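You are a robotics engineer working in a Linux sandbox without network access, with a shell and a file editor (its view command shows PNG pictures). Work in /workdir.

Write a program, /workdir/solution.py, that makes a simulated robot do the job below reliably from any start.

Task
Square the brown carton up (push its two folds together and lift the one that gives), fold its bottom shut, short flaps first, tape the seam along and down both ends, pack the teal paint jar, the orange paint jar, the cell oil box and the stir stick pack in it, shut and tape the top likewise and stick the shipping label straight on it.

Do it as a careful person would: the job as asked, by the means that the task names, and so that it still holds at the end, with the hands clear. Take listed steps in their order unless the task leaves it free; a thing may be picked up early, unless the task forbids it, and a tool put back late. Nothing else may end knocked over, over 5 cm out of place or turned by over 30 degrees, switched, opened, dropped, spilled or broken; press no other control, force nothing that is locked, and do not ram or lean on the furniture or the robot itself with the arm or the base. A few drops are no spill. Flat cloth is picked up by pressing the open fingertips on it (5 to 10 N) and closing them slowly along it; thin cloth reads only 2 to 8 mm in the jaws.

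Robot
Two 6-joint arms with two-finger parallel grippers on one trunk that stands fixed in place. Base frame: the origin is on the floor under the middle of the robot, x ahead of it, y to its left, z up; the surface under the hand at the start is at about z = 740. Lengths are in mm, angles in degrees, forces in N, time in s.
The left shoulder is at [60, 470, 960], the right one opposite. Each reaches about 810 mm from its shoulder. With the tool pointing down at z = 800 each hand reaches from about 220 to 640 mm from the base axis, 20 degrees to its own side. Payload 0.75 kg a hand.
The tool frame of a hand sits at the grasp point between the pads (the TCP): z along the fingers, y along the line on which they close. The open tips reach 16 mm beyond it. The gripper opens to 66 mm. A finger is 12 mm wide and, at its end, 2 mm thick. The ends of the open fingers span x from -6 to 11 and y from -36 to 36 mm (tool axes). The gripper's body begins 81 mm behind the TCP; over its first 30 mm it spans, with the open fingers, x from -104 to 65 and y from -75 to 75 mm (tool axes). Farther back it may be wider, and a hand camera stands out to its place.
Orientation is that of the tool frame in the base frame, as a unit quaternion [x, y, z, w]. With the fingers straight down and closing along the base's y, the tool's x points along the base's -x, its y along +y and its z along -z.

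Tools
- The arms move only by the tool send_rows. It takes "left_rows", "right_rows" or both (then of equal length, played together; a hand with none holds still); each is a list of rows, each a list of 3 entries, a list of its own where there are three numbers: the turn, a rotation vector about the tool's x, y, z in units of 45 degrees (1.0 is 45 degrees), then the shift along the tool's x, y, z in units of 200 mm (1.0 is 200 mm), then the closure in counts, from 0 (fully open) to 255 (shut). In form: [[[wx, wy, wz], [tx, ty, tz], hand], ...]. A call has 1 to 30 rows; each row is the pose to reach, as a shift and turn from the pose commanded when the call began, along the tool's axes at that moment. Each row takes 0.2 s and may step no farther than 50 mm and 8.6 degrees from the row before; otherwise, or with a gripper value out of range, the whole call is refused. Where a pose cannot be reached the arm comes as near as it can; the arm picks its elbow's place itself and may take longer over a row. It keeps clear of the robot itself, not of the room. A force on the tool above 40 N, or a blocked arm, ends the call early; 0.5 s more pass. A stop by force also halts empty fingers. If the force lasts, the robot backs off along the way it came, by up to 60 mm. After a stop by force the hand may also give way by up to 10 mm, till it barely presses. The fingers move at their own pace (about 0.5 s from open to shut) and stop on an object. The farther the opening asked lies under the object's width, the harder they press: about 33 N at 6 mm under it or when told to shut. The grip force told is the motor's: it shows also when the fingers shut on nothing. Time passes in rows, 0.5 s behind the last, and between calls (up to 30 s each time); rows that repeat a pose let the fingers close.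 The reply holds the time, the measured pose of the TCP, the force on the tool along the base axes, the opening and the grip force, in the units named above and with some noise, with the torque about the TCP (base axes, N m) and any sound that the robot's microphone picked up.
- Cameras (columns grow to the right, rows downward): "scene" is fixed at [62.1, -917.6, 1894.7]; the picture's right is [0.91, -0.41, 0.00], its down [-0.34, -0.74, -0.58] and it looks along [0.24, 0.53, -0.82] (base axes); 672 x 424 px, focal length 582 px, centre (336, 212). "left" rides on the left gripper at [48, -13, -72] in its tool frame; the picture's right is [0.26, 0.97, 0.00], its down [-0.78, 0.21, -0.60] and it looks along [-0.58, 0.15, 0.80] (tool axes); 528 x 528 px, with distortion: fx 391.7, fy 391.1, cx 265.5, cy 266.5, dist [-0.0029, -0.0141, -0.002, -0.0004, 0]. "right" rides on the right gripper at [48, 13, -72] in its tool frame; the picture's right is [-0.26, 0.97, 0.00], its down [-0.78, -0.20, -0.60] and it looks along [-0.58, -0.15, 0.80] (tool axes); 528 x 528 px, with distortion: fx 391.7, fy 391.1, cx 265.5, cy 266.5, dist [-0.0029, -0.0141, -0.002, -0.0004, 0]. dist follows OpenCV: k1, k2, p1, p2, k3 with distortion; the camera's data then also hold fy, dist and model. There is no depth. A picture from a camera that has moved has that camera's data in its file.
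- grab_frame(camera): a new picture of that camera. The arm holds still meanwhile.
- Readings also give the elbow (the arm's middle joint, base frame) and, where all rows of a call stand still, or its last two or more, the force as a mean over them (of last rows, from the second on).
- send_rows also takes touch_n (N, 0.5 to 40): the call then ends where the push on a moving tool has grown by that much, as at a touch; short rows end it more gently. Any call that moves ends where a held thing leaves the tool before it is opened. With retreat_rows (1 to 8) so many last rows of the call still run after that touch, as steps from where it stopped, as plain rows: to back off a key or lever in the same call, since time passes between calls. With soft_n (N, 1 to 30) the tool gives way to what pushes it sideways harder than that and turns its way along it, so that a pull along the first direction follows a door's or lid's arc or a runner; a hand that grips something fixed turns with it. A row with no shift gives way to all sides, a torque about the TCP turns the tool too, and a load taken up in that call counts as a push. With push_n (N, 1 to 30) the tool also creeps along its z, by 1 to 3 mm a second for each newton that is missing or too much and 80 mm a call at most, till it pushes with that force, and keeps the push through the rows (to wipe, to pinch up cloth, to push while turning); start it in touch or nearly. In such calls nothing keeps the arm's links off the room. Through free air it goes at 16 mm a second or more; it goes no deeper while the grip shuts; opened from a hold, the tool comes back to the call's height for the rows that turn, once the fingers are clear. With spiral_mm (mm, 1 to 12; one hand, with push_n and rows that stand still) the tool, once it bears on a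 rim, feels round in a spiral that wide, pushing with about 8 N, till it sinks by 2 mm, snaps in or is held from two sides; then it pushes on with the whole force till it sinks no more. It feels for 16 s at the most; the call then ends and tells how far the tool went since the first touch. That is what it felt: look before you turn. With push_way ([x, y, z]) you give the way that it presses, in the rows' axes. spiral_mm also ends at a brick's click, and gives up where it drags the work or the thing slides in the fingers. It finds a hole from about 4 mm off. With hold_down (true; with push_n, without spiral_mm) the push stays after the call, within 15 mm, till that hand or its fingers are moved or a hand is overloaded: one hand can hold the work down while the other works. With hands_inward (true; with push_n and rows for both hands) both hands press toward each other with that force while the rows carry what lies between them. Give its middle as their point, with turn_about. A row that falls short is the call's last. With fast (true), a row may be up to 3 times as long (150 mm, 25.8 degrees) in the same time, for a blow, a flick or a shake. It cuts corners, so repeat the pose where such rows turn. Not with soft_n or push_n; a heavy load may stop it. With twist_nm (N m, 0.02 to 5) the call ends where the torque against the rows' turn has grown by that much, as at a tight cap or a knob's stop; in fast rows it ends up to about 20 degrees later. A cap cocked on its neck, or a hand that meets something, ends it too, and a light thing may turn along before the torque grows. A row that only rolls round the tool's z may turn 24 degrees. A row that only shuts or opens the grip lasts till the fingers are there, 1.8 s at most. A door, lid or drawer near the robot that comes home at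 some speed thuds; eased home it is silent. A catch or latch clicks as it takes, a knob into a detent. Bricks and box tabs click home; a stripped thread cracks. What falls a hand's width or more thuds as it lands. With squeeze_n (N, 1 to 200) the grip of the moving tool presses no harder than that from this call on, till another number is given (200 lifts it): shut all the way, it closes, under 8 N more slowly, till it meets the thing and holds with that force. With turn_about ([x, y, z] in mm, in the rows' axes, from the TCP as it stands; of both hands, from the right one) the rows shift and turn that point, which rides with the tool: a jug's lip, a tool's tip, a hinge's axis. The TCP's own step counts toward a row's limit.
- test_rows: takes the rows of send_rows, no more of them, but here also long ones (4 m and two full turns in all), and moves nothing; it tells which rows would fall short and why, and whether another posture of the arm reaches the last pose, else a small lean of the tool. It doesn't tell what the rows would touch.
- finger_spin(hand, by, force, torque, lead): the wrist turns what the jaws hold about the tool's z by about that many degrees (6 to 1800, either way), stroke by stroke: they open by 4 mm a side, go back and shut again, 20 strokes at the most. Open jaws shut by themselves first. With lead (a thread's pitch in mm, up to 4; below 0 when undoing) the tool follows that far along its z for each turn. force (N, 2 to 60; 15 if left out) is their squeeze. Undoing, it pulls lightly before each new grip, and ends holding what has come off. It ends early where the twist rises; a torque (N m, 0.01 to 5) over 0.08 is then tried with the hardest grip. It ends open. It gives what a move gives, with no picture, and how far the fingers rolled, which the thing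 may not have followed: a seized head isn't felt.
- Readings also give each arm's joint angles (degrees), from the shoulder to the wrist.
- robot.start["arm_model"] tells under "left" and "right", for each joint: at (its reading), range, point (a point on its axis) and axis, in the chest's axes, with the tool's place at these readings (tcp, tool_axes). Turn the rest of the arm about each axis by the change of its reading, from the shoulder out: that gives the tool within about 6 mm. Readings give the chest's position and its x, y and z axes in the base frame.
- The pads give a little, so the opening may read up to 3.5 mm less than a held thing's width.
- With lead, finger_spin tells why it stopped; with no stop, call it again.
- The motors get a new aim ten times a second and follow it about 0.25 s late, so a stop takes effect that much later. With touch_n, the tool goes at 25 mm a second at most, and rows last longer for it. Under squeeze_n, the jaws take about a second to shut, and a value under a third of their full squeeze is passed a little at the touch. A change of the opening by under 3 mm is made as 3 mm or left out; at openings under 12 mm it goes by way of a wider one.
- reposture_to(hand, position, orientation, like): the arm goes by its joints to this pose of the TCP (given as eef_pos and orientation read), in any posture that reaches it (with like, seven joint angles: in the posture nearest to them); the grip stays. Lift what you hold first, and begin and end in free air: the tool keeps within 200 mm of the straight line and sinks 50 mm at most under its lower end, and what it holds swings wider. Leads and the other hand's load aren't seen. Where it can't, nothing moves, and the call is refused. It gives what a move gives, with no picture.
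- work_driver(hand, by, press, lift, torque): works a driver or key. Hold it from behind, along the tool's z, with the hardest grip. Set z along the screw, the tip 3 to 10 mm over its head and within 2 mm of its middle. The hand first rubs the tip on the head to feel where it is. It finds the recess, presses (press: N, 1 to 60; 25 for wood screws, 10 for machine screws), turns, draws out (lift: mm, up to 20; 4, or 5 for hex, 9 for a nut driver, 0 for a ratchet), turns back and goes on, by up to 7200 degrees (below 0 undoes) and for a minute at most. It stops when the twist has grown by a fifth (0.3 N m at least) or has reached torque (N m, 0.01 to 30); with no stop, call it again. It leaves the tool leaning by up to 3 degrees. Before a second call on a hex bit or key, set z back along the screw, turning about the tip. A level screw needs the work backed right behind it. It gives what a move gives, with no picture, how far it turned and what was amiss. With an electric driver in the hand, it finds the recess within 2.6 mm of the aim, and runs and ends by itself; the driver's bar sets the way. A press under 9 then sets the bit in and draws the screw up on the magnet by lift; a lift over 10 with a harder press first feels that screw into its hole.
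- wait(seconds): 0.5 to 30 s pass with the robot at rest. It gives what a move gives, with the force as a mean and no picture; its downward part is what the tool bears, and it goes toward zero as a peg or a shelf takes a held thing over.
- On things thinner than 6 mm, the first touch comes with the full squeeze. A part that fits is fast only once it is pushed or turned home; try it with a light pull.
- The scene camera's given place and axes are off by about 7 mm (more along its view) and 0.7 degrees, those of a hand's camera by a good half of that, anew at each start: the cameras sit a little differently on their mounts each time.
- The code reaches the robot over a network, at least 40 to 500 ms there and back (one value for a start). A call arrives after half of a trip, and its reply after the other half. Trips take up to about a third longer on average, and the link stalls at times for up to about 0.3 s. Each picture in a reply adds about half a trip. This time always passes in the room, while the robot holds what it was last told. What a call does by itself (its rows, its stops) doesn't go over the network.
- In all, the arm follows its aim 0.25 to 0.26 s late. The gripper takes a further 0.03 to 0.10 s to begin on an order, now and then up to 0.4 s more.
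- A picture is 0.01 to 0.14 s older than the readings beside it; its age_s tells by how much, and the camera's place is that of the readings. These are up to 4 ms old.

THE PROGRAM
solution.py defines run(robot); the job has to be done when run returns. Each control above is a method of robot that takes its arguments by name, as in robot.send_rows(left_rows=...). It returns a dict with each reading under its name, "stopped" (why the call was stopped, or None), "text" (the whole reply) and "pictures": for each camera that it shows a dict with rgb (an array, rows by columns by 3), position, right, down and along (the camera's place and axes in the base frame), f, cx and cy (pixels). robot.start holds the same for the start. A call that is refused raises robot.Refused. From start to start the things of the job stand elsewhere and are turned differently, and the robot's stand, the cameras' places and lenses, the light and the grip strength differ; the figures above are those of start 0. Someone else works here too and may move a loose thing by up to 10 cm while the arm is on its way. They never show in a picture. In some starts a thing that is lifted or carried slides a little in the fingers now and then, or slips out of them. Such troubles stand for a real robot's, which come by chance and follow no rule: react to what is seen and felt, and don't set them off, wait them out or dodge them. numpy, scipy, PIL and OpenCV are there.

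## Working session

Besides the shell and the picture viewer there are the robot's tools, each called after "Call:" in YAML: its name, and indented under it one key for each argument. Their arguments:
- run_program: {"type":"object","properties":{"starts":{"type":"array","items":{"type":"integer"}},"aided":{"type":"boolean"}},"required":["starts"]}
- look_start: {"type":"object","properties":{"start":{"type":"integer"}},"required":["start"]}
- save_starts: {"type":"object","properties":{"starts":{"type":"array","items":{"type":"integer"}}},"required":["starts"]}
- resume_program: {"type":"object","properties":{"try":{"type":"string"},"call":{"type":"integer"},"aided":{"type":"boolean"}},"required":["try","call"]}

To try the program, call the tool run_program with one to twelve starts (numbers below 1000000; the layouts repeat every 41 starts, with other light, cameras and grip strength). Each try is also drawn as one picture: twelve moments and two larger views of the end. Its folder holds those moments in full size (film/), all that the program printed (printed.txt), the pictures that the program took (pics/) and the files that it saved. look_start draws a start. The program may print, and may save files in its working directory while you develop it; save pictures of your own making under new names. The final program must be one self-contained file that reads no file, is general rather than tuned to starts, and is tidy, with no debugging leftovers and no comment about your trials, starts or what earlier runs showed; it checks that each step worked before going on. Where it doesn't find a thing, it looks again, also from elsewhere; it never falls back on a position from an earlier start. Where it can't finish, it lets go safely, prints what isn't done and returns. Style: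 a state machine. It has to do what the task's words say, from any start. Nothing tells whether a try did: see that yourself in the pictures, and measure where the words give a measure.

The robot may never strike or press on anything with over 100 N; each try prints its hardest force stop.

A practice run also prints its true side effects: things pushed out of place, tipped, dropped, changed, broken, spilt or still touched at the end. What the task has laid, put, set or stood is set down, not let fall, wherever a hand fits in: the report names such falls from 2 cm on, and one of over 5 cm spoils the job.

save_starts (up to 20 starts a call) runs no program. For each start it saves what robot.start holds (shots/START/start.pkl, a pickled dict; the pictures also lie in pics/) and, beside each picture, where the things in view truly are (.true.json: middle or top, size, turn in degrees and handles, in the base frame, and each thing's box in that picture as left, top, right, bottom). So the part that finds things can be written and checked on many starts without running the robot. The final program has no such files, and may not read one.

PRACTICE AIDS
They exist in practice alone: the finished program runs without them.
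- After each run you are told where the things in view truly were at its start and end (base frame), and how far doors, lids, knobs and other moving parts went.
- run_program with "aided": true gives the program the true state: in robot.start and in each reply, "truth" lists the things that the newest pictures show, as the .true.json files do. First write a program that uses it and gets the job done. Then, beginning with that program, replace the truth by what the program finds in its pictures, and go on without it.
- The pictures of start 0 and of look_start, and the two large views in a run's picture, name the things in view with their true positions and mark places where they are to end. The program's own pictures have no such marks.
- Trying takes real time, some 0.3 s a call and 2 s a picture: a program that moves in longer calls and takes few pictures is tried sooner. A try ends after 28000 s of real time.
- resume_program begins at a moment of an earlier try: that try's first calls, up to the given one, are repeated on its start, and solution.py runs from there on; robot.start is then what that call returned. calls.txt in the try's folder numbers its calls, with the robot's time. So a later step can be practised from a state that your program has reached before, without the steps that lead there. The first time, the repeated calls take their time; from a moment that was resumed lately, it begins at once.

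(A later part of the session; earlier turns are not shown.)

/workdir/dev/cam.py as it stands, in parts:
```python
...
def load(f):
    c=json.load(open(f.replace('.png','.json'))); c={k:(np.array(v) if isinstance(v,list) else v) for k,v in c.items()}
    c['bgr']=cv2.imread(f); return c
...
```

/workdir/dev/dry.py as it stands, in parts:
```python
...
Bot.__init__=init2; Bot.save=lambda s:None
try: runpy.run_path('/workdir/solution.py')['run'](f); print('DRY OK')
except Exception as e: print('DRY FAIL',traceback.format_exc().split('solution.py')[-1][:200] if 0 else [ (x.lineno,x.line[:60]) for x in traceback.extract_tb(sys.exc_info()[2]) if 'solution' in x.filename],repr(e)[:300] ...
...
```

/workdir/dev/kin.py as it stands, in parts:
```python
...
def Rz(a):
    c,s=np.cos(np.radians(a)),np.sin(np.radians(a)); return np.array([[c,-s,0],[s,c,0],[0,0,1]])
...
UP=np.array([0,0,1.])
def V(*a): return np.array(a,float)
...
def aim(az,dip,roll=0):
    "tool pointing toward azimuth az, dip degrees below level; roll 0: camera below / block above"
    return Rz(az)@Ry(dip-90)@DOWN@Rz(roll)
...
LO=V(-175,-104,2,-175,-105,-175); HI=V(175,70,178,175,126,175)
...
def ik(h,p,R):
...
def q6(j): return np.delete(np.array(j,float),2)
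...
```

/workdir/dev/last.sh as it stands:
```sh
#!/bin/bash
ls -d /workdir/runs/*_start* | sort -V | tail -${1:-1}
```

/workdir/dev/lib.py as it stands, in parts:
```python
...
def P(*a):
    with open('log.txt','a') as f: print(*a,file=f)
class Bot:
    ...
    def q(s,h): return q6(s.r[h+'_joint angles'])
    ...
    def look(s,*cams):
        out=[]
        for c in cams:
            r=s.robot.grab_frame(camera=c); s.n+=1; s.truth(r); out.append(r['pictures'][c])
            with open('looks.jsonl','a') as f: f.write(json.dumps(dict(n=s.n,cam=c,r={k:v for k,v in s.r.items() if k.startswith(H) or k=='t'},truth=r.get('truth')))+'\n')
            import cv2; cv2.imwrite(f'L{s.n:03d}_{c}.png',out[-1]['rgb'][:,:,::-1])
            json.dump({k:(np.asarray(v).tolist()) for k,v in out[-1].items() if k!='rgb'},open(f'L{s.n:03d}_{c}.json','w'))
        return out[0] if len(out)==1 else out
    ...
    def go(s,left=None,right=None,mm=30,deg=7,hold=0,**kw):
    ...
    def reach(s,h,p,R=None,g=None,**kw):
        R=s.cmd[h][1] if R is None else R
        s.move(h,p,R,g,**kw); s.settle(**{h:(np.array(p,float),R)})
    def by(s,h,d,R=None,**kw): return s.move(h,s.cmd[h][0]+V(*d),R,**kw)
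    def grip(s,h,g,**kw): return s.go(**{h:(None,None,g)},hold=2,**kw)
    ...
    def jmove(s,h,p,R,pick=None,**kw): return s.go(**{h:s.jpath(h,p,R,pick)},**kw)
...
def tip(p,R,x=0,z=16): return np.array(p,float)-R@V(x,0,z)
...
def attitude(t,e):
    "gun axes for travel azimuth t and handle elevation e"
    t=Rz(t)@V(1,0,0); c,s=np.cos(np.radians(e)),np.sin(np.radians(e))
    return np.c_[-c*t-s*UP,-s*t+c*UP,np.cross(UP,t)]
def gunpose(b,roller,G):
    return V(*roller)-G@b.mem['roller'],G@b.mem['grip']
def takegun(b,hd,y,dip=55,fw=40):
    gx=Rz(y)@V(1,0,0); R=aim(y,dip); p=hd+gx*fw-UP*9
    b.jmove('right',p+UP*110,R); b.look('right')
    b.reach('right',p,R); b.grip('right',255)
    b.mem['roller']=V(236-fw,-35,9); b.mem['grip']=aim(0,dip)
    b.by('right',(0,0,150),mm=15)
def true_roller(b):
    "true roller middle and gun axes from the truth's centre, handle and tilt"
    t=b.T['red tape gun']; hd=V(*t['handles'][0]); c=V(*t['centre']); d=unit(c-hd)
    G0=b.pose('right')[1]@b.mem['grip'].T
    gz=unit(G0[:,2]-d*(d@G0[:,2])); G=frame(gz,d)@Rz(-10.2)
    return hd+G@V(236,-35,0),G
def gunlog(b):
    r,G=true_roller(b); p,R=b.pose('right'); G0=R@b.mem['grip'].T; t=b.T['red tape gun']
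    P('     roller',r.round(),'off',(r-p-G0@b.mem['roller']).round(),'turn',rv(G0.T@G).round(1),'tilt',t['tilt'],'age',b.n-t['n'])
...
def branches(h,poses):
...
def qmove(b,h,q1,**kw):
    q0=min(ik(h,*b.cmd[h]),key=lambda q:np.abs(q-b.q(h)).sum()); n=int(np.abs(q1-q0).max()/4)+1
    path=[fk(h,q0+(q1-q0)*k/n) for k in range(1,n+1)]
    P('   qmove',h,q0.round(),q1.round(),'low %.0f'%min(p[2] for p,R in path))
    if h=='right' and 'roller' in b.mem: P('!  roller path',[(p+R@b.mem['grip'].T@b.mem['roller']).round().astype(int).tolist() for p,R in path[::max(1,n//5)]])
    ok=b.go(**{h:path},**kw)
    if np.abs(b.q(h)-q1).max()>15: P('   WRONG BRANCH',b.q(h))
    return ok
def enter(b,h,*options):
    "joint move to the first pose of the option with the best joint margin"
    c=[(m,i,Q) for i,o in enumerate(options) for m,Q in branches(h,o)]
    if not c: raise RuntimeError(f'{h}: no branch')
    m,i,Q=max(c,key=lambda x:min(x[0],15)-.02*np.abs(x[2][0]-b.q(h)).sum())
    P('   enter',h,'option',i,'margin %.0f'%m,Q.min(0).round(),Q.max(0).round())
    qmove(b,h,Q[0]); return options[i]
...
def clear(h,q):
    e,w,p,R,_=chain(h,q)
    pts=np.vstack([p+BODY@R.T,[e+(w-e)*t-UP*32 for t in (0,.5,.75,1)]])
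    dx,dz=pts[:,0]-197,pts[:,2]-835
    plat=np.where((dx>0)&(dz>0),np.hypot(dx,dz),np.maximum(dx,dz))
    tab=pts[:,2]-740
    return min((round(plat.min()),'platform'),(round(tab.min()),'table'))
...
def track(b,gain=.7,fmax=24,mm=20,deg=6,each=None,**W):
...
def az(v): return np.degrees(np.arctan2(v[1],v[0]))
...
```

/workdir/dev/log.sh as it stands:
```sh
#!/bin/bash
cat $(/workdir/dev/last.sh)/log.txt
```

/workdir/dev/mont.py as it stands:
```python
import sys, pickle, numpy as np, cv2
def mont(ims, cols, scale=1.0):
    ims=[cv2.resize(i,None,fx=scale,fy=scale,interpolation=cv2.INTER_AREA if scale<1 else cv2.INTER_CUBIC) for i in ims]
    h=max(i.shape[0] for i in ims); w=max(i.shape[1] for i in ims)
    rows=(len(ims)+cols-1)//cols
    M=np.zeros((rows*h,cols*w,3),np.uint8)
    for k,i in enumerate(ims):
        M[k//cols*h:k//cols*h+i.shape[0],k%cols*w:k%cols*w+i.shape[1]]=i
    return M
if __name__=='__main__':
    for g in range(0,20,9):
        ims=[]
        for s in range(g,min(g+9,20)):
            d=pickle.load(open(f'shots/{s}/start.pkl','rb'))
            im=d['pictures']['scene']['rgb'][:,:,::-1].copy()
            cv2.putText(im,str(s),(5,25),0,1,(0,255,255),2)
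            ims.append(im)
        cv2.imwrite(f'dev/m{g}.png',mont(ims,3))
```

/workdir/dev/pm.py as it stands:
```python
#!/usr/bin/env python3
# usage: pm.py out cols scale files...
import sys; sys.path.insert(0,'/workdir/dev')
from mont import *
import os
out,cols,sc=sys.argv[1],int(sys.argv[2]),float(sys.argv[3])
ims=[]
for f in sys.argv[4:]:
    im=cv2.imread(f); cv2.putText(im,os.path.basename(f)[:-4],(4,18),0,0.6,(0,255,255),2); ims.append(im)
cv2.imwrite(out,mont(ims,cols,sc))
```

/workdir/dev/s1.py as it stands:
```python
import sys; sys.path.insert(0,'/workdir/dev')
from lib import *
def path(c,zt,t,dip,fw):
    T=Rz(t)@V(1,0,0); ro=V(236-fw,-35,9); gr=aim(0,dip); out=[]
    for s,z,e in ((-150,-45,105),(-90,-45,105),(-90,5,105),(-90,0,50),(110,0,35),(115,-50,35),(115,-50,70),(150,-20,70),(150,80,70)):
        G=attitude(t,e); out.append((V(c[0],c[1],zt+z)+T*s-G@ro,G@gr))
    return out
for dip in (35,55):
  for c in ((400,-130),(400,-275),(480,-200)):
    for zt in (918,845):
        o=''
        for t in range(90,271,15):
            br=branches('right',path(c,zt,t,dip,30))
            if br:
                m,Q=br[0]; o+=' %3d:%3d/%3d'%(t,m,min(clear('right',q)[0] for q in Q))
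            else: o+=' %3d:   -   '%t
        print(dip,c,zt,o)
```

```bash
cd /workdir; python3 - <<'E'
import sys; sys.path.insert(0,'dev')
import kin
kin.LO[:]=[-400,-400,-400,-400,-400,-400]; kin.HI[:]=400
from lib import *
exec(open('dev/s1.py').read().split('for dip')[0].split('import *')[1])
for dip,t in ((55,120),(55,150),(55,180),(55,210),(35,150),(35,180)):
    print(dip,t)
    for p,R in path((400,-150),918,t,dip,30)[::1]:
        print('  ',p.round().astype(int),[q.round().astype(int).tolist() for q in ik('right',p,R)][:1])
E
python3 -c "
import pickle; d=pickle.load(open('/workdir/shots/0/start.pkl','rb')); print([j['range'] for j in d['arm_model']['right']['joints']] if 'joints' in d['arm_model']['right'] else d['arm_model']['right'])"
```

```text
55 120
   [ 526 -351 1063] [[2, -1, 108, 57, 38, 124]]
   [ 496 -299 1063] [[12, -6, 113, 52, 30, 133]]
   [ 496 -299 1113] [[12, -8, 106, 42, 37, 146]]
   [ 400 -132 1098] [[63, 1, 103, -68, 55, -137]]
   [ 278   79 1065] [[87, 43, 48, -71, 86, -150]]
   [ 276   83 1015] [[87, 46, 53, -71, 84, -143]]
   [ 332  -13 1074] [[75, 14, 87, -58, 58, -122]]
   [ 314   17 1104] [[78, 18, 75, -55, 65, -128]]
   [ 314   17 1204] [[78, 21, 51, -49, 78, -145]]
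55 150
   [ 610 -261 1063] [[6, 29, 65, 55, 66, 120]]
   [ 558 -231 1063] [[11, 19, 81, 57, 59, 117]]
   [ 558 -231 1113] [[11, 18, 73, 53, 65, 126]]
   [ 391 -134 1098] [[51, -10, 115, -51, 18, -169]]
   [ 180  -13 1065] [[97, 6, 108, -80, 62, -133]]
   [ 176  -10 1015] [[97, 11, 112, -85, 61, -123]]
   [ 272  -66 1074] [[71, -9, 116, -49, 28, -144]]
   [ 242  -48 1104] [[78, -9, 110, -47, 36, -145]]
   [ 242  -48 1204] [[78, -9, 91, -34, 51, -163]]
55 180
   [ 637 -141 1063] []
   [ 577 -141 1063] []
   [ 577 -141 1113] []
   [ 384 -141 1098] [[33, -9, 115, 65, 32, 57]]
   [ 141 -141 1065] [[94, -33, 145, -89, 32, -138]]
   [ 136 -141 1015] [[96, -26, 152, -108, 36, -115]]
   [ 247 -141 1074] [[48, -24, 129, 50, 31, 94]]
   [ 212 -141 1104] [[56, -30, 127, 35, 32, 114]]
   [ 212 -141 1204] [[56, -29, 108, 24, 48, 128]]
55 210
   [ 601  -24 1063] []
   [ 549  -54 1063] []
   [ 549  -54 1113] []
   [ 382 -150 1098] [[23, 3, 100, 67, 69, 39]]
   [ 171 -272 1065] [[5, -47, 152, 73, 81, 17]]
   [ 167 -274 1015] [[4, -42, 160, 75, 78, 4]]
   [ 263 -218 1074] [[20, -15, 122, 59, 79, 54]]
   [ 233 -236 1104] [[18, -23, 123, 58, 84, 59]]
   [ 233 -236 1204] [[18, -23, 103, 58, 94, 75]]
35 150
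   [ 610 -261 1063] [[10, 43, 31, 35, 91, 140]]
   [ 558 -231 1063] [[14, 28, 58, 35, 79, 137]]
   [ 558 -231 1113] [[14, 30, 44, 34, 89, 143]]
   [ 391 -134 1098] [[58, -3, 100, -43, 48, -176]]
   [ 180  -13 1065] [[97, 15, 89, -63, 80, -147]]
   [ 176  -10 1015] [[98, 19, 94, -65, 77, -139]]
   [ 272  -66 1074] [[72, -2, 98, -29, 54, -163]]
   [ 242  -48 1104] [[78, 0, 91, -30, 62, -161]]
   [ 242  -48 1204] [[78, 3, 67, -27, 80, -171]]
35 180
   [ 637 -141 1063] []
   [ 577 -141 1063] []
   [ 577 -141 1113] []
   [ 384 -141 1098] [[44, -10, 108, 5, 31, 118]]
   [ 141 -141 1065] [[104, -23, 133, -69, 58, -151]]
   [ 136 -141 1015] [[105, -18, 139, -76, 55, -138]]
   [ 247 -141 1074] [[58, -20, 117, 5, 44, 140]]
   [ 212 -141 1104] [[66, -24, 114, -2, 50, 150]]
   [ 212 -141 1204] [[66, -21, 92, -1, 69, 149]]
{'at': [23.53, -2.92, 0.0, 103.71, 0.14, 80.14, 23.31], 'range': [[-175.0, 175.0], [-104.0, 70.0], [0.0, 0.0], [2.0, 178.0], [-175.0, 175.0], [-105.0, 126.0], [-175.0, 175.0]], 'point': [[60.0, -470.0, -48.0], [60.0, -470.0, 0.0], [60.0, -470.0, 0.0], [100.5, -452.4, 302.6], [280.6, -373.9, 265.2], [370.7, -334.7, 246.5], [369.1, -335.2, 141.8]], 'axis': [[0.0, 0.0, 1.0], [-0.3992, 0.9169, 0.0], [0.0, 0.0, 0.0], [-0.3992, 0.9169, 0.0], [0.9007, 0.3921, -0.1871], [-0.3988, 0.9171, 0.0024], [-0.0157, -0.0042, -0.9999]], 'slides': [False, False, False, False, False, False, False], 'tcp': [367.6, -335.6, 46.8], 'tool_axes': [[-0.9999, -0.0025, 0.0149], [-0.0025, 1.0, -0.0042], [-0.0149, -0.0042, -0.9999]]}
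```

```bash
cd /workdir; cat > dev/s1.py <<'E'
import sys; sys.path.insert(0,'/workdir/dev')
from lib import *
def path(c,zt,t,dip,fw,roll):
    T=Rz(t)@V(1,0,0); ro=V(236-fw,-35,9); gr=aim(0,dip,roll); out=[]
    for s,z,e in ((-140,-45,100),(-95,-45,100),(-95,5,100),(-80,0,60),(110,0,50),(112,-45,42),(112,-45,65),(140,-20,65),(140,60,65)):
        G=attitude(t,e); out.append((V(c[0],c[1],zt+z)+T*s-G@ro,G@gr))
    return out
if __name__=='__main__':
  print(' '*24+''.join('%10d'%t for t in range(120,241,15)))
  for dip,roll in ((35,0),(45,0),(55,180)):
   for c in ((370,-130),(370,-275),(420,-200)):
    for zt in (918,845):
        o=''
        for t in range(120,241,15):
            br=branches('right',path(c,zt,t,dip,30,roll))
            if br:
                m,Q=br[0]; o+='%4d/%2d/%2d'%(m,min(99,min(clear('right',q)[0] for q in Q)),np.abs(Q[:,4]).min())
            else: o+='     -    '
        print('%2d %3d'%(dip,roll),c,zt,' ',o)
E
python3 dev/s1.py
```

```text
                               120       135       150       165       180       195       210       225       240
35   0 (370, -130) 918        -         -         -         -         -         -         -         -         -    
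35   0 (370, -130) 845        -         -         -         -         -         -         -         -         -    
35   0 (370, -275) 918        -         -         -         -         -         -         -         -         -    
35   0 (370, -275) 845        -         -         -         -         -         -         -         -         -    
35   0 (420, -200) 918        -         -         -         -         -         -         -         -         -    
35   0 (420, -200) 845        -         -         -         -         -         -         -         -         -    
45   0 (370, -130) 918        -         -         -         -         -         -         -         -         -    
45   0 (370, -130) 845        -         -         -         -         -         -         -         -         -    
45   0 (370, -275) 918        -         -         -         -         -         -         -         -         -    
45   0 (370, -275) 845        -         -         -         -         -         -         -         -         -    
45   0 (420, -200) 918        -         -         -         -         -         -         -         -         -    
45   0 (420, -200) 845        -         -         -         -         -         -         -         -         -    
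55 180 (370, -130) 918     27/99/23  45/99/26  53/99/21  38/99/17     -         -         -         -         -    
55 180 (370, -130) 845     23/92/13  39/92/12     -         -         -         -         -         -         -    
55 180 (370, -275) 918     48/99/29  50/99/24  40/99/22  26/99/25     -         -         -         -         -    
55 180 (370, -275) 845     42/92/13     -         -         -         -         -         -         -         -    
55 180 (420, -200) 918     42/99/28  58/99/23  44/99/18  26/99/15     -         -         -         -         -    
55 180 (420, -200) 845     37/92/13     -         -         -         -         -         -         -         -    
```

```bash
cd /workdir; cat > dev/s1.py <<'E'
import sys; sys.path.insert(0,'/workdir/dev')
from lib import *
def path(c,zt,t,dip,fw,roll,et=55):
    T=Rz(t)@V(1,0,0); ro=V(236-fw,-35,9); gr=aim(0,dip,roll); out=[]
    for s,z,e in ((-132,-45,93),(-105,-45,97),(-105,5,97),(-90,0,et),(100,0,et),(112,-5,45),(112,-45,45),(112,-45,62),(135,-30,55),(135,40,55)):
        G=attitude(t,e); out.append((V(c[0],c[1],zt+z)+T*s-G@ro,G@gr))
    return out
if __name__=='__main__':
  print(' '*24+''.join('%10d'%t for t in range(135,226,15)))
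  for dip,roll,fw in ((35,0,30),(45,0,40),(0,180,10),(0,0,10)):
   for c in ((370,-130),(370,-200),(370,-275)):
    for zt in (918,845):
        o=''
        for t in range(135,226,15):
            pa=path(c,zt,t,dip,fw,roll); br=branches('right',pa)
            if br:
                m,Q=br[0]; o+='%4d/%2d/%2d'%(m,min(99,min(clear('right',q)[0] for q in Q)),np.abs(Q[:,4]).min())
            else:
                bad=[i for i,p in enumerate(pa) if not ik('right',*p)]
                o+='  %-8s'%('x'+''.join(map(str,bad)) if bad else 'wrap')
        print('%2d %3d'%(dip,roll),c,zt,' ',o)
E
python3 dev/s1.py
```

```text
                               135       150       165       180       195       210       225
35   0 (370, -130) 918     wrap      wrap      wrap      x012      x012      x012      x012    
35   0 (370, -130) 845     wrap      wrap      wrap      wrap      x012      x012      x012    
35   0 (370, -200) 918     wrap      wrap      wrap      x2        x012      x012      x012    
35   0 (370, -200) 845     wrap      wrap      wrap      wrap      x2        x012      x012    
35   0 (370, -275) 918     wrap      wrap      wrap      wrap      x2        x012      x012    
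35   0 (370, -275) 845     wrap      wrap      wrap      wrap      wrap      x2        x012    
45   0 (370, -130) 918     wrap      wrap      wrap      x2        x012      x012      x012    
45   0 (370, -130) 845     wrap      wrap      wrap      wrap      x02       x012      x012    
45   0 (370, -200) 918     wrap      wrap      wrap      wrap      x02       x012      x012    
45   0 (370, -200) 845     wrap      wrap      wrap      wrap       9/99/ 9  x012      x012    
45   0 (370, -275) 918     wrap      wrap      wrap      wrap      x2        x012      x012    
45   0 (370, -275) 845     wrap      wrap      wrap      wrap       7/99/56  12/99/70  x02     
 0 180 (370, -130) 918     x2456789  x012459   x012      x012      x012      x012      x012    
 0 180 (370, -130) 845     x45689    x2        x012      x012      x012      x012      x012    
 0 180 (370, -200) 918     x245689   x012      x012      x012      x012      x012      x012    
 0 180 (370, -200) 845     x9         9/99/83  x02       x012      x012      x012      x012    
 0 180 (370, -275) 918     x9        x2        x012      x012      x012      x01256    x012    
 0 180 (370, -275) 845     11/99/84  15/99/77   2/99/68  x2        x012      x0125     x012    
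 0   0 (370, -130) 918     x23456789  x012459   x0129     x012      x012      x012      x012    
 0   0 (370, -130) 845     x45689    x2        x012      x012      x012      x012      x012    
 0   0 (370, -200) 918     x2345689  x012      x012      x012      x012      x012      x012    
 0   0 (370, -200) 845     x9        wrap      x02       x012      x012      x012      x012    
 0   0 (370, -275) 918     x9        x2        x012      x0129     x012      x01256    x012    
 0   0 (370, -275) 845     wrap      wrap      wrap      x2        x012      x0125     x012    
```

```bash
cd /workdir
cat > solution.py <<'E'
import sys; sys.path.insert(0,'/workdir/dev')
from lib import *
def run(robot):
    b=Bot(robot); t=b.T['order board']; c=V(*t['centre']); P(t)
    R=aim(-40,80); p=c+V(0,0,4+16)
    b.jmove('left',p+UP*70,R); b.grip('left',255); b.reach('left',p+UP*15,R)
    b.by('left',(0,0,-35),mm=6)
    b.by('left',(0,40,0),mm=6); b.by('left',(0,30,0),mm=6); b.by('left',(0,0,90)); b.look('scene','left'); P(b.T['order board'])
E
python3 dev/dry.py 8
```

```text
DRY OK
```

Call:
run_program:
  starts: [8]
  aided: true

```text
start 8: the program ran to its end; ended at 15 s after 10 calls; force stops 0; side effects: none; picture: runs/049_start8/film.png
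truly, at the start (base frame, mm): brown carton middle [380.0, -189.0, 742.0], turned -86.0 degrees; teal paint jar middle [333.0, 196.0, 769.0], turned -9.0 degrees; brown carton inside top [336.0, -193.0, 818.0], turned -86.0 degrees; orange paint jar middle [432.0, 180.0, 769.0], turned -9.0 degrees; cell oil box middle [303.0, 100.0, 766.0], turned -9.0 degrees; stir stick pack middle [404.0, 84.0, 761.0], turned -9.0 degrees; shipping label middle [554.0, 53.0, 815.0], turned -90.0 degrees; brown carton left bottom flap middle [293.0, -166.0, 748.0], turned to 0.0 degrees (shut 90.0, open 0.0); brown carton left wall middle [378.0, -159.0, 748.0], turned to 2.0 degrees (shut 90.0, open 0.0); brown carton front bottom flap middle [292.0, -196.0, 742.0], turned to 0.0 degrees (shut 90.0, open 0.0); brown carton left top flap middle [462.0, -152.0, 748.0], turned to 0.0 degrees (shut 90.0, open 0.0); brown carton front top flap middle [469.0, -182.0, 742.0], turned to 0.0 degrees (shut 90.0, open 0.0); brown carton back bottom flap middle [303.0, -346.0, 751.0], turned to 0.0 degrees (shut 90.0, open 0.0); brown carton back wall middle [392.0, -339.0, 751.0], turned to 178.0 degrees (shut 90.0, open 0.0); order board middle [374.0, 134.0, 744.0], turned -9.0 degrees; brown carton right bottom flap middle [310.0, -375.0, 744.0], turned to -0.0 degrees (shut 90.0, open 0.0)
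truly, at the end (base frame, mm): brown carton middle [380.0, -189.0, 742.0], turned -86.0 degrees; teal paint jar middle [329.0, 225.0, 769.0], turned -7.0 degrees; brown carton inside top [336.0, -193.0, 818.0], turned -86.0 degrees; orange paint jar middle [429.0, 208.0, 769.0], turned -8.0 degrees; cell oil box middle [301.0, 126.0, 766.0], turned -9.0 degrees; stir stick pack middle [403.0, 111.0, 761.0], turned -9.0 degrees; shipping label middle [554.0, 53.0, 815.0], turned -90.0 degrees; order board middle [372.0, 162.0, 744.0], turned -9.0 degrees; rumpled yellow t-shirt middle [607.0, 283.0, 776.0], its own corners (two of the hem, then the upper outer ends) [[607.0, 363.0, 742.0], [618.0, 290.0, 742.0], [515.0, 236.0, 741.0], [690.0, 338.0, 741.0]], the middle of its top edge [594.0, 201.0, 745.0], 19% lying open; label feeder middle [580.0, 53.0, 777.0], turned -90.0 degrees; brown carton left bottom flap middle [293.0, -166.0, 748.0], turned to 0.0 degrees (shut 90.0, open 0.0); brown carton left wall middle [378.0, -159.0, 748.0], turned to 2.0 degrees (shut 90.0, open 0.0); brown carton front bottom flap middle [292.0, -196.0, 742.0], turned to 0.0 degrees (shut 90.0, open 0.0); brown carton left top flap middle [462.0, -152.0, 748.0], turned to 0.0 degrees (shut 90.0, open 0.0); brown carton front top flap middle [469.0, -182.0, 742.0], turned to 0.0 degrees (shut 90.0, open 0.0); brown carton back bottom flap middle [303.0, -346.0, 751.0], turned to 0.0 degrees (shut 90.0, open 0.0)
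truly, parts that move: brown carton left bottom flap turns from 90 (shut) to 0 (open) degrees: 0 at the start, 0 to 0 on the way, 0 at the end; brown carton left wall turns from 90 (shut) to 0 (open) degrees: 2 at the start, 2 to 2 on the way, 2 at the end; brown carton front bottom flap turns from 90 (shut) to 0 (open) degrees: 0 at the start, 0 to 0 on the way, 0 at the end; brown carton left top flap turns from 90 (shut) to 0 (open) degrees: 0 at the start, 0 to 0 on the way, 0 at the end; brown carton front top flap turns from 90 (shut) to 0 (open) degrees: 0 at the start, 0 to 0 on the way, 0 at the end; brown carton back bottom flap turns from 90 (shut) to 0 (open) degrees: 0 at the start, 0 to 0 on the way, 0 at the end; brown carton back wall turns from 90 (shut) to 0 (open) degrees: 178 at the start, 178 to 178 on the way, 178 at the end; brown carton right bottom flap turns from 90 (shut) to 0 (open) degrees: -0 at the start, -0 to -0 on the way, -0 at the end
```

```bash
cd /workdir; dev/log.sh
```

```text
{'name': 'order board', 'centre': [374.0, 134.0, 744.0], 'size': [200.0, 190.0, 8.0], 'yaw': -9.0, 'tilt': 0, 'foot_top_z': [740.0, 748.0], 'n': 0}
#1 l p[375 131 842] e[ 1 -3  7] F[ 1 -1  3] g66 W2 B:0,-,0,0 T:0,-,0,- in[336,-193,818,-86] 
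#2 l p[376 131 841] e[ 2 -3  7] F[1 0 2] g0 W2 B:0,-,0,0 T:0,-,0,- in[336,-193,818,-86] 
#3 l p[375 131 785] e[ 1 -3  6] F[ 1 -2  3] g0 W2 B:0,-,0,0 T:0,-,0,- in[336,-193,818,-86] 
#4 l p[374 134 779] e[ 1 -4  6] F[ 0 -1  3] g0 W2 B:0,-,0,0 T:0,-,0,- in[336,-193,818,-86] 
#5 l p[379 129 765] e[ 6 -8 27] F[-13  13  35] g0 W2 B:0,-,0,0 T:0,-,0,- in[336,-193,818,-86] 
#6 l p[377 138 765] e[  4 -39  28] F[  6 -16  25] g0 W2 B:0,-,0,0 T:0,-,0,- in[336,-193,818,-86] 
#7 l p[377 167 765] e[  4 -40  28] F[  5 -16  27] g0 W2 B:0,-,0,0 T:0,-,0,- in[336,-193,818,-86] 
#8 l p[369 208 820] e[-4  1 -8] F[ 0  1 -6] g0 W2 B:0,-,0,0 T:0,-,0,- in[336,-193,818,-86] 
{'name': 'order board', 'centre': [372.0, 162.0, 744.0], 'size': [200.0, 190.0, 8.0], 'yaw': -9.0, 'tilt': 0, 'foot_top_z': [740.0, 748.0], 'n': 10}
```

```bash
cd /workdir
cat runs/043_start7/solution.py | tail -14; cat runs/045_start7/solution.py | tail -14; head -12 runs/045_start7/log.txt; grep -h '"red tape gun"' runs/045_start7/looks.jsonl | head -1 | python3 -c "
import json,sys
print([t for t in json.loads(sys.stdin.read())['truth'] if 'gun' in t['name']])"
```

```text
    b.look('scene'); c,ex,ey=B=box(b); P('!',B)
    side={'left':-1,'right':1}
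    L=lambda h,a: longpush(B,h,side[h],a,918,s=20,r=np.interp(a,[0,40],[52,44]),dip=45)
    for h,sg in (('left',1),('right',-1)): enter(b,h,[(L(h,-30)[0]+UP*80+Y*80*sg,L(h,0)[1]),L(h,-30),L(h,90)])
    b.go(**{h:[(L(h,-30)[0]+UP*70,L(h,0)[1]),L(h,-30)] for h in H})
    track(b,**{h:[L(h,a) for a in (-20,-10,0,10,20,30,40,50,60,70,80,90,100,105)] for h in H})
    b.look('scene')
    b.go(**{h:(b.pose(h)[0]+UP*90,None) for h in H},mm=10); b.wait(2); P('rest',b.angles())
    b.by('right',(0,-200,30))
    b.look('scene'); c,ex,ey=B=box(b); P('!',B)
    R=aim(az(-ey),40); T=lambda z:(tip(c+ey*40+UP*(178+z),R),R)
    b.go(left=(*T(80),0))
    track(b,left=[T(z) for z in (60,45,35,25,15,5,0,-5,-10)],fmax=26)
    b.look('scene')
import sys; sys.path.insert(0,'/workdir/dev')
from lib import *
def run(robot):
    b=Bot(robot); X=V(1,0,0); Y=V(0,1,0)
    c,ex,ey=B=box(b)
    b.g['right']=0; enter(b,'right',[(V(400,-560,960),aim(-12,70))]); b.look('right')
    t=b.T['red tape gun']; P(t)
    takegun(b,V(*t['handles'][0]),t['yaw'])
    b.by('right',(-30,0,150)); b.look('scene'); gunlog(b)
    G=lambda e: attitude(az(ey),e)
    S=c-ey*108.5+UP*178
    pre=gunpose(b,S-ey*60-UP*45,G(75))
    enter(b,'right',[(pre[0]-Y*80+UP*30,pre[1]),pre,gunpose(b,S+ey*90+UP*12,G(60))])
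    b.go(right=pre); track(b,right=[pre,pre]); b.look('scene','left'); gunlog(b)
resumed from /workdir/runs/043_start7/states.pkl 190 dist 0.7
   enter right option 0 margin 55 [-16. -10. 123.   2.  47.  -4.] [-16. -10. 123.   2.  47.  -4.]
   qmove right [   8.   13.   84.   38.  105. -114.] [-16. -10. 123.   2.  47.  -4.] low 960
#191 r p[ 401 -556  955] e[ 1  4 -5] F[ 8 -2  1] g66 W87 B:90,90,85,90 T:-,-,1,0 in[351,-121,911,-92] 
{'name': 'red tape gun', 'centre': [453.0, -581.0, 777.0], 'size': [307.0, 125.0, 58.0], 'yaw': -12.0, 'tilt': 0, 'foot_top_z': [748.0, 806.0], 'handles': [[358.0, -578.0, 777.0]], 'n': 192}
#193 r p[ 399 -581  879] e[2 6 1] F[ 1 -1  2] g66 W87 B:90,90,85,90 T:-,-,1,0 in[351,-121,911,-92] 
#195 r p[ 399 -580  770] e[1 6 2] F[-2  0  9] g66 W87 B:90,90,85,90 T:-,-,1,0 in[351,-121,911,-92] 
#196 r p[ 400 -581  770] e[ 4 11  4] F[-9  6 20] g66 W87 B:90,90,85,90 T:-,-,1,0 in[351,-121,911,-92] 
#197 r p[ 402 -582  770] e[ 6 11  5] F[-3  4 14] g22 W87 B:90,90,85,90 T:-,-,1,0 in[351,-121,911,-92] 
#198 r p[ 389 -584  898] e[ -7   9 -18] F[  1   1 -11] g22 W87 B:90,90,85,90 T:-,-,1,0 in[351,-121,911,-92] 
#199 r p[ 361 -592 1046] e[ -4   1 -19] F[ 1 -1 -9] g22 W87 B:90,90,85,90 T:-,0,1,0 in[351,-121,911,-92] 
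     roller [ 557. -662. 1062.] off [10.  2. 16.] turn [ 0.6 -3.1  2.3] tilt 1 age 0
[{'name': 'red tape gun', 'centre': [453.0, -581.0, 777.0], 'size': [307.0, 125.0, 58.0], 'yaw': -12.0, 'tilt': 0, 'foot_top_z': [748.0, 806.0], 'handles': [[358.0, -578.0, 777.0]], 'n': 192}, {'name': 'tape gun board', 'centre': [452.0, -590.0, 744.0], 'size': [170.0, 340.0, 8.0], 'yaw': -104.0, 'tilt': 0, 'foot_top_z': [740.0, 748.0], 'n': 192}]
```

```bash
cd /workdir; python3 - <<'E'
s=open('/workdir/dev/lib.py').read()
a=s.index('def takegun'); e=s.index('def true_roller')
s=s[:a]+'''def takegun(b,hd,y,dip=55,fw=40,roll=180,dz=-2):
    gx=Rz(y)@V(1,0,0); R=aim(y,dip,roll); p=hd+gx*fw+UP*dz
    enter(b,'right',[(p+UP*110,R),(p,R)]); b.look('right')
    b.reach('right',p+UP*25,R); b.look('right'); track(b,right=[(p+UP*10,R),(p,R)]); b.grip('right',255)
    b.mem['roller']=V(236-fw,-35,-dz); b.mem['grip']=aim(0,dip,roll); b.mem['gunhome']=(p,R)
    b.by('right',(0,0,150),mm=15)
'''+s[e:]
s+='''
def seam(b,t0):
    "centre on the table, travel direction nearest to azimuth t0, and the direction to its right"
    t=b.T['inside']; T=Rz(t['yaw'])@V(1,0,0)
    if T@Rz(t0)@V(1,0,0)<0: T=-T
    return V(*t['top'][:2],740),T,np.cross(T,UP)
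'''
open('/workdir/dev/lib.py','w').write(s)
E
cat > solution.py <<'E'
import sys; sys.path.insert(0,'/workdir/dev')
from lib import *
def run(robot):
    b=Bot(robot); X=V(1,0,0); Y=V(0,1,0)
    b.go(left=(b.cmd['left'][0]+V(0,150,30),None,0),right=(b.cmd['right'][0]+V(0,-50,60),None,0))
    b.look('scene'); c,T,N=seam(b,90)
    Z=lambda c,t,z,fl:(c+UP*(178+16+z),aim(t+fl,90))
    W=V(365,-180,740)
    o=enter(b,'right',*[[Z(c,az(T),90,fl),Z(c,az(T),0,fl),Z(W,140,0,fl)] for fl in (0,180)]); fl=0 if np.allclose(o[0][1],Z(c,az(T),0,0)[1]) else 180
    track(b,right=[Z(c,az(T),z,fl) for z in (60,45,30,15,5)])
    track(b,right=[Z(c+(W-c)*k,az(T)+(140-az(T))*k,4,fl) for k in (.2,.4,.6,.8,1,1)],deg=4)
    b.by('right',(0,0,110),mm=10)
    enter(b,'right',[(V(400,-560,960),aim(-12,70,180))]); b.look('scene','right'); c,T,N=seam(b,140); P(c,az(T))
    R=aim(az(T)+180-50,36); L=lambda z:(tip(c+T*0+UP*(178+z),R),R)
    enter(b,'left',[L(90),L(0)])
    track(b,left=[L(z) for z in (60,45,35,25,15,5,0,-5)],fmax=22)
    b.look('scene','left')
    takegun(b,V(358,-578,777),-12)
    b.by('right',(-30,0,150)); b.look('scene'); gunlog(b)
    S=c-T*110+UP*178; G=lambda e: attitude(az(T),e)
    pre=gunpose(b,S-T*45-UP*45,G(95))
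    enter(b,'right',[(pre[0]-T*50+UP*40,pre[1]),pre,gunpose(b,S+UP*12,G(95)),gunpose(b,S+T*30+UP*12,G(55)),gunpose(b,S+T*225+UP*12,G(50)),gunpose(b,S+T*225-UP*45,G(40))])
    b.go(right=pre); track(b,right=[pre,pre]); b.look('scene','left'); gunlog(b)
E
python3 dev/dry.py 043_start7 179
```

```text
DRY FAIL [(13, "enter(b,'right',[(V(400,-560,960),aim(-12,70,180))]); b.look")] RuntimeError('right: no branch')
   enter right option 0 margin 36 [ 44.  15.  71.   0.  71. -96.] [ 50.  22.  94.   0.  90. -38.]
   qmove right [   1.   12.   74.   38.  118. -113.] [ 50.  19.  71.   0.  90. -38.] low 1024
```

```bash
cd /workdir; python3 - <<'E'
s=open('/workdir/dev/lib.py').read()
s=s.replace('''    enter(b,'right',[(p+UP*110,R),(p,R)]); b.look('right')
''','''    for d in (0,3,-3,6,-6,9,-9,12,-12,15,-15):
        R=aim(y+d,dip,roll); br=branches('right',[(p+UP*110,R),(p,R)])
        if br and br[0][0]>3: break
    P('!  gun yaw offset',d)
    enter(b,'right',[(p+UP*110,R),(p,R)]); b.look('right')
''').replace("b.by('right',(0,0,150),mm=15)\ndef true_r","b.by('right',(0,0,110),mm=15)\ndef true_r")
open('/workdir/dev/lib.py','w').write(s)
s=open('/workdir/solution.py').read()
s=s.replace("aim(-12,70,180)","aim(-12,70,90)").replace("b.by('right',(-30,0,150));","qmove(b,'right',b.q('right')+V(0,-12,-25,0,15,-np.sign(b.q('right')[5])*30));")
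open('/workdir/solution.py','w').write(s)
E
python3 dev/dry.py 043_start7 179
```

```text
DRY FAIL [(15, "enter(b,'left',[L(90),L(0)])")] RuntimeError('left: no branch')
   enter right option 0 margin 36 [ 44.  15.  71.   0.  71. -96.] [ 50.  22.  94.   0.  90. -38.]
   qmove right [   1.   12.   74.   38.  118. -113.] [ 50.  19.  71.   0.  90. -38.] low 1024
   enter right option 0 margin 55 [-16. -10. 123.   2.  47.  86.] [-16. -10. 123.   2.  47.  86.]
   qmove right [ 44.  12.  77.   0.  91. -96.] [-16. -10. 123.   2.  47.  86.] low 960
```

```bash
cd /workdir; python3 - <<'E'
s=open('/workdir/solution.py').read()
s=s.replace("P(c,az(T))\n","P(c,az(T))\n    if abs(az(T)-140)>25: c,T=W,Rz(140)@X\n")
open('/workdir/solution.py','w').write(s)
E
python3 dev/dry.py 043_start7 179
```

```text
DRY OK
   enter right option 0 margin 36 [ 44.  15.  71.   0.  71. -96.] [ 50.  22.  94.   0.  90. -38.]
   qmove right [   1.   12.   74.   38.  118. -113.] [ 50.  19.  71.   0.  90. -38.] low 1024
   enter right option 0 margin 55 [-16. -10. 123.   2.  47.  86.] [-16. -10. 123.   2.  47.  86.]
   qmove right [ 44.  12.  77.   0.  91. -96.] [-16. -10. 123.   2.  47.  86.] low 960
   enter left option 0 margin 19 [ 57.  49.  37.  34.  39. -58.] [ 57.  51.  50.  44.  51. -44.]
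   qmove left [ 61.   1. 100.  -5.  37.   8.] [ 57.  49.  37.  34.  51. -44.] low 1017
!  gun yaw offset 3
   enter right option 0 margin 22 [-24.  -5. 140.  40.   8.  14.] [-24.  19. 144. 153.  18. 128.]
   qmove right [-16. -10. 123.   2.  47.  86.] [-24.  -5. 140.  40.  13. 128.] low 885
   qmove right [-24.  -5. 140.  40.  13. 128.] [-24. -17. 115.  40.  28.  98.] low 910
!  roller path [[606, -641, 925], [624, -630, 964], [638, -617, 1003], [648, -603, 1043], [655, -588, 1083], [658, -571, 1123], [658, -554, 1162], [654, -535, 1199]]
   enter right option 0 margin 58 [ -1. -19.  86. -76.  24. -72.] [ 98.  11. 120.  56.  68.  58.]
   qmove right [-24. -17. 115.  40.  28.  98.] [ -1.   9.  86.  52.  58. -66.] low 1105
!  roller path [[656, -518, 1195], [638, -392, 1145], [584, -309, 1081], [528, -279, 1014], [499, -289, 956], [517, -310, 916]]
```

Call:
resume_program:
  try: "043_start7"
  call: 179
  aided: true

```text
start 7: the program ran to its end; ended at 415 s after 48 calls; force stops 0; side effects: kit box back bottom is still touched; kit box front bottom is still touched; kit gun is still touched; picture: runs/050_start7/film.png
truly, at the start (base frame, mm): brown carton middle [393.0, -88.0, 742.0], turned -87.0 degrees; teal paint jar middle [440.0, 258.0, 769.0], turned -91.0 degrees; brown carton inside top [349.0, -90.0, 818.0], turned -87.0 degrees; orange paint jar middle [438.0, 158.0, 769.0], turned -91.0 degrees; cell oil box middle [341.0, 275.0, 766.0], turned -91.0 degrees; stir stick pack middle [339.0, 172.0, 761.0], turned -91.0 degrees; shipping label middle [576.0, 122.0, 815.0], turned -91.0 degrees; order board middle [384.0, 209.0, 744.0], turned -91.0 degrees; brown carton left bottom flap middle [307.0, -62.0, 748.0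], turned to 0.0 degrees (shut 90.0, open 0.0); brown carton front bottom flap middle [305.0, -92.0, 742.0], turned to 0.0 degrees (shut 90.0, open 0.0); brown carton left wall middle [392.0, -58.0, 748.0], turned to 2.0 degrees (shut 90.0, open 0.0); brown carton back bottom flap middle [312.0, -242.0, 751.0], turned to 0.0 degrees (shut 90.0, open 0.0); brown carton back wall middle [401.0, -238.0, 751.0], turned to 178.0 degrees (shut 90.0, open 0.0); brown carton left top flap middle [477.0, -53.0, 748.0], turned to 0.0 degrees (shut 90.0, open 0.0); brown carton front top flap middle [482.0, -83.0, 742.0], turned to 0.0 degrees (shut 90.0, open 0.0); brown carton right bottom flap middle [318.0, -272.0, 744.0], turned to -0.0 degrees (shut 90.0, open 0.0)
truly, at the end (base frame, mm): brown carton middle [287.0, -204.0, 866.0], turned -70.0 degrees; brown carton inside top [360.0, -178.0, 911.0], turned -70.0 degrees; orange paint jar middle [439.0, 158.0, 769.0], turned -91.0 degrees; cell oil box middle [341.0, 275.0, 766.0], turned -91.0 degrees; stir stick pack middle [339.0, 172.0, 761.0], turned -91.0 degrees; shipping label middle [576.0, 122.0, 815.0], turned -91.0 degrees; brown carton back bottom flap middle [396.0, -165.0, 917.0], turned to 90.3 degrees (shut 90.0, open 0.0); brown carton front bottom flap middle [323.0, -191.0, 921.0], turned to 84.8 degrees (shut 90.0, open 0.0); brown carton left bottom flap middle [337.0, -113.0, 913.0], turned to 90.0 degrees (shut 90.0, open 0.0); brown carton right bottom flap middle [383.0, -243.0, 913.0], turned to 90.0 degrees (shut 90.0, open 0.0); brown carton back wall middle [432.0, -152.0, 866.0], turned to 90.1 degrees (shut 90.0, open 0.0); red tape gun middle [543.0, -311.0, 994.0], turned 57.0 degrees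; brown carton right wall middle [396.0, -279.0, 866.0], turned to 89.9 degrees (shut 90.0, open 0.0); brown carton front top flap middle [288.0, -204.0, 778.0], turned to 0.8 degrees (shut 90.0, open 0.0); brown carton right top flap middle [395.0, -278.0, 782.0], turned to 0.9 degrees (shut 90.0, open 0.0); carton leaflet middle [775.0, -293.0, 873.0], turned -91.0 degrees
truly, parts that move: brown carton left bottom flap turns from 90 (shut) to 0 (open) degrees: 0 at the start, 0 to 94.6 on the way, 90 at the end; brown carton front bottom flap turns from 90 (shut) to 0 (open) degrees: 0 at the start, 0 to 90.6 on the way, 84.8 at the end; brown carton left wall turns from 90 (shut) to 0 (open) degrees: 2 at the start, 2 to 92.4 on the way, 89.9 at the end; brown carton back bottom flap turns from 90 (shut) to 0 (open) degrees: 0 at the start, -1.8 to 90.6 on the way, 90.3 at the end; brown carton back wall turns from 90 (shut) to 0 (open) degrees: 178 at the start, 87.6 to 178 on the way, 90.1 at the end; brown carton left top flap turns from 90 (shut) to 0 (open) degrees: 0 at the start, -1.3 to 0 on the way, -1.3 at the end; brown carton front top flap turns from 90 (shut) to 0 (open) degrees: 0 at the start, -0.8 to 1.3 on the way, 0.8 at the end; brown carton right bottom flap turns from 90 (shut) to 0 (open) degrees: -0 at the start, -0 to 95.5 on the way, 90 at the end
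```

```bash
cd /workdir; dev/log.sh | cut -c1-150 | grep -v qmove; R=$(dev/last.sh); python3 dev/pm.py dev/a.png 3 0.7 $(ls $R/L*png | tail -6)
```

```text
resumed from /workdir/runs/043_start7/states.pkl 179 dist 0.5
#180 l p[ 309   38 1054] e[ 0 -4 -6] F[  4 -10   2] g66 W87 B:88,88,50,48 T:-1,-,1,0 in[351,-121,911,-92] 
#180 r p[ 397 -354 1110] e[ 2 -1 -8] F[-1  1 -4] g66 W87 B:88,88,50,48 T:-1,-,1,0 in[351,-121,911,-92] 
   enter right option 0 margin 36 [ 44.  15.  71.   0.  71. -96.] [ 50.  22.  94.   0.  90. -38.]
#182 r p[ 349 -122 1026] e[-2 -1  2] F[-5 -7 -3] g66 W87 B:88,88,50,48 T:-1,0,1,0 in[351,-121,911,-92] 
#183 r e[2 3 3] F[0 1 4] W87 B:88,88,50,48 T:-1,0,1,0 in[351,-121,911,-92] 
#184 r e[0 1 2] F[1 1 4] W87 B:88,88,50,48 T:-1,0,1,0 in[351,-121,911,-92] 
#185 r e[-1  0  2] F[1 1 6] W87 B:88,88,53,56 T:-1,0,1,0 in[351,-121,911,-92] 
#186 r e[1 0 4] F[2 2 9] W87 B:89,89,68,68 T:-1,0,0,1 in[352,-121,911,-92] 
#187 r e[2 0 4] F[ 2  2 12] W87 B:89,89,80,78 T:-1,0,0,1 in[352,-121,911,-92] 
#188 r e[-4  7 -2] F[ 5 10 12] W90 B:90,90,90,88 T:-1,0,0,0 in[351,-128,911,-92] 
#189 r e[-3  1 -2] F[ 4  7 10] W92 B:90,90,90,88 T:-1,0,0,2 in[356,-147,911,-86] 
#190 r e[-1 -3 -2] F[4 9 8] W92 B:90,90,89,88 T:-1,0,0,1 in[362,-160,911,-80] 
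#191 r e[-2  0 -2] F[ 5 10  7] W92 B:89,89,89,86 T:-1,0,0,1 in[362,-165,911,-78] 
#192 r e[ 1  0 -1] F[4 6 6] W92 B:89,89,89,86 T:-1,0,0,0 in[365,-174,911,-74] 
#193 r e[ 0  0 -1] F[ 6 10  6] W92 B:89,89,88,86 T:-1,0,0,0 in[365,-175,911,-74] 
#194 r p[ 366 -187 1036] e[ 0  1 -8] F[ 0 -1 -5] g66 W89 B:87,87,52,50 T:-1,0,0,0 in[360,-178,911,-70] 
   enter right option 0 margin 55 [-16. -10. 123.   2.  47.  86.] [-16. -10. 123.   2.  47.  86.]
#195 r p[ 440 -433  985] e[ 1  2 -4] F[9 2 2] g66 W89 B:87,87,52,50 T:-1,0,-,- in[360,-178,911,-70] 
#196 r p[ 400 -557  956] e[ 0  3 -4] F[ 6 -1  1] g66 W89 B:87,87,52,50 T:-1,0,-,- in[360,-178,911,-70] 
[ 360. -178.  740.] 110.0
   enter left option 0 margin 19 [ 57.  49.  37.  34.  39. -58.] [ 57.  51.  50.  44.  51. -44.]
#199 l p[ 364 -165 1014] e[-1  2 -4] F[-11  16  -2] g66 W89 B:87,87,52,50 T:-,-,-,- in[360,-178,911,-70] 
#200 l e[-1 -2  8] F[ 1 -2  4] W89 B:87,87,52,50 T:-,-,-,- in[360,-178,911,-70] 
#201 l e[-2  0  3] F[ 2 -3  3] W89 B:87,87,52,50 T:-,-,-,0 in[360,-178,911,-70] 
#202 l e[ 0 -1  3] F[0 0 4] W89 B:87,87,57,50 T:-,-,-,0 in[360,-178,911,-70] 
#203 l e[2 0 5] F[ 2 -1  5] W89 B:88,88,64,52 T:-,-,-,0 in[360,-178,911,-70] 
#204 l e[6 2 6] F[ 3 -4  7] W89 B:88,88,72,60 T:-1,-,-,0 in[360,-178,911,-70] 
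#205 l e[6 1 8] F[2 0 9] W89 B:89,89,79,74 T:-1,-,-,0 in[359,-178,911,-70] 
#206 l e[ 0 -1  7] F[-2  2 11] W89 B:89,89,83,88 T:-1,-,-,0 in[359,-178,911,-70] 
#207 l e[-7 -5 10] F[ 5 -6 13] W89 B:90,90,84,90 T:-,-,0,0 in[360,-178,911,-70] 
!  gun yaw offset 3
   enter right option 0 margin 22 [-24.  -5. 140.  40.   8.  14.] [-24.  19. 144. 153.  18. 128.]
#210 r p[ 398 -582  885] e[1 4 0] F[ 1 -1  3] g66 W89 B:90,90,84,90 T:-,0,0,- in[360,-178,911,-70] 
#212 r p[ 402 -582  801] e[4 5 1] F[ 2 -1  2] g66 W89 B:90,90,84,90 T:-,0,0,- in[360,-178,911,-70] 
#213 r p[ 397 -585  800] e[4 6 1] F[3 0 3] g66 W89 B:90,90,84,90 T:-,0,0,- in[360,-178,911,-70] 
#215 r e[-3  1  0] F[ 0 -1  3] W89 B:90,90,84,90 T:-,0,0,- in[360,-178,911,-70] 
#216 r e[-5  2 -1] F[-2  1  4] W89 B:90,90,84,90 T:-,0,0,- in[360,-178,911,-70] 
#217 r p[ 393 -585  774] e[0 7 0] F[-3  2  3] g22 W89 B:90,90,84,90 T:-,0,0,- in[360,-178,911,-70] 
#218 r p[ 386 -585  869] e[ -7   7 -15] F[ 2  2 -9] g22 W89 B:90,90,84,90 T:-,0,0,- in[360,-178,911,-70] 
!  roller path [[600, -648, 916], [616, -637, 948], [629, -626, 980], [640, -613, 1013], [648, -600, 1046], [654, -585, 1079], [657, -570, 1112], [658
#219 r p[ 479 -593 1077] e[ -1  -1 -24] F[  1  -1 -10] g22 W89 B:90,90,84,90 T:-,0,0,- in[360,-178,911,-70] 
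     roller [ 687. -564. 1097.] off [ 28. -25. -48.] turn [-3.7 20.6  0.2] tilt 29 age 0
   enter right option 0 margin 58 [ -1. -19.  86. -76.  24. -72.] [ 98.  11. 120.  56.  68.  58.]
!  roller path [[657, -519, 1172], [636, -390, 1128], [580, -307, 1068], [523, -279, 1003], [499, -292, 948], [522, -312, 913]]
#221 r p[ 554 -419 1096] e[ -3  -4 -10] F[-8  2 -6] g22 W89 B:90,90,84,90 T:-,0,0,- in[360,-178,911,-70] 
#222 r p[ 560 -347 1096] e[-3 -4 -9] F[-10   1  -7] g22 W89 B:90,90,84,90 T:-,0,0,- in[360,-178,911,-70] 
#223 r p[ 525 -316 1051] e[  0  -4 -14] F[13  1 -4] g22 W89 B:90,90,84,90 T:-,0,0,- in[360,-178,911,-70] 
#224 r e[-1  0 -3] F[ 6  0 -7] W89 B:90,90,84,90 T:-,0,0,- in[360,-178,911,-70] 
#225 r e[-1  0 -3] F[ 1  0 -9] W89 B:90,90,84,90 T:-,0,0,- in[360,-178,911,-70] 
     roller [ 528. -239.  861.] off [47. 40. -9.] turn [-4.2 20.1  3.3] tilt 111 age 0
```

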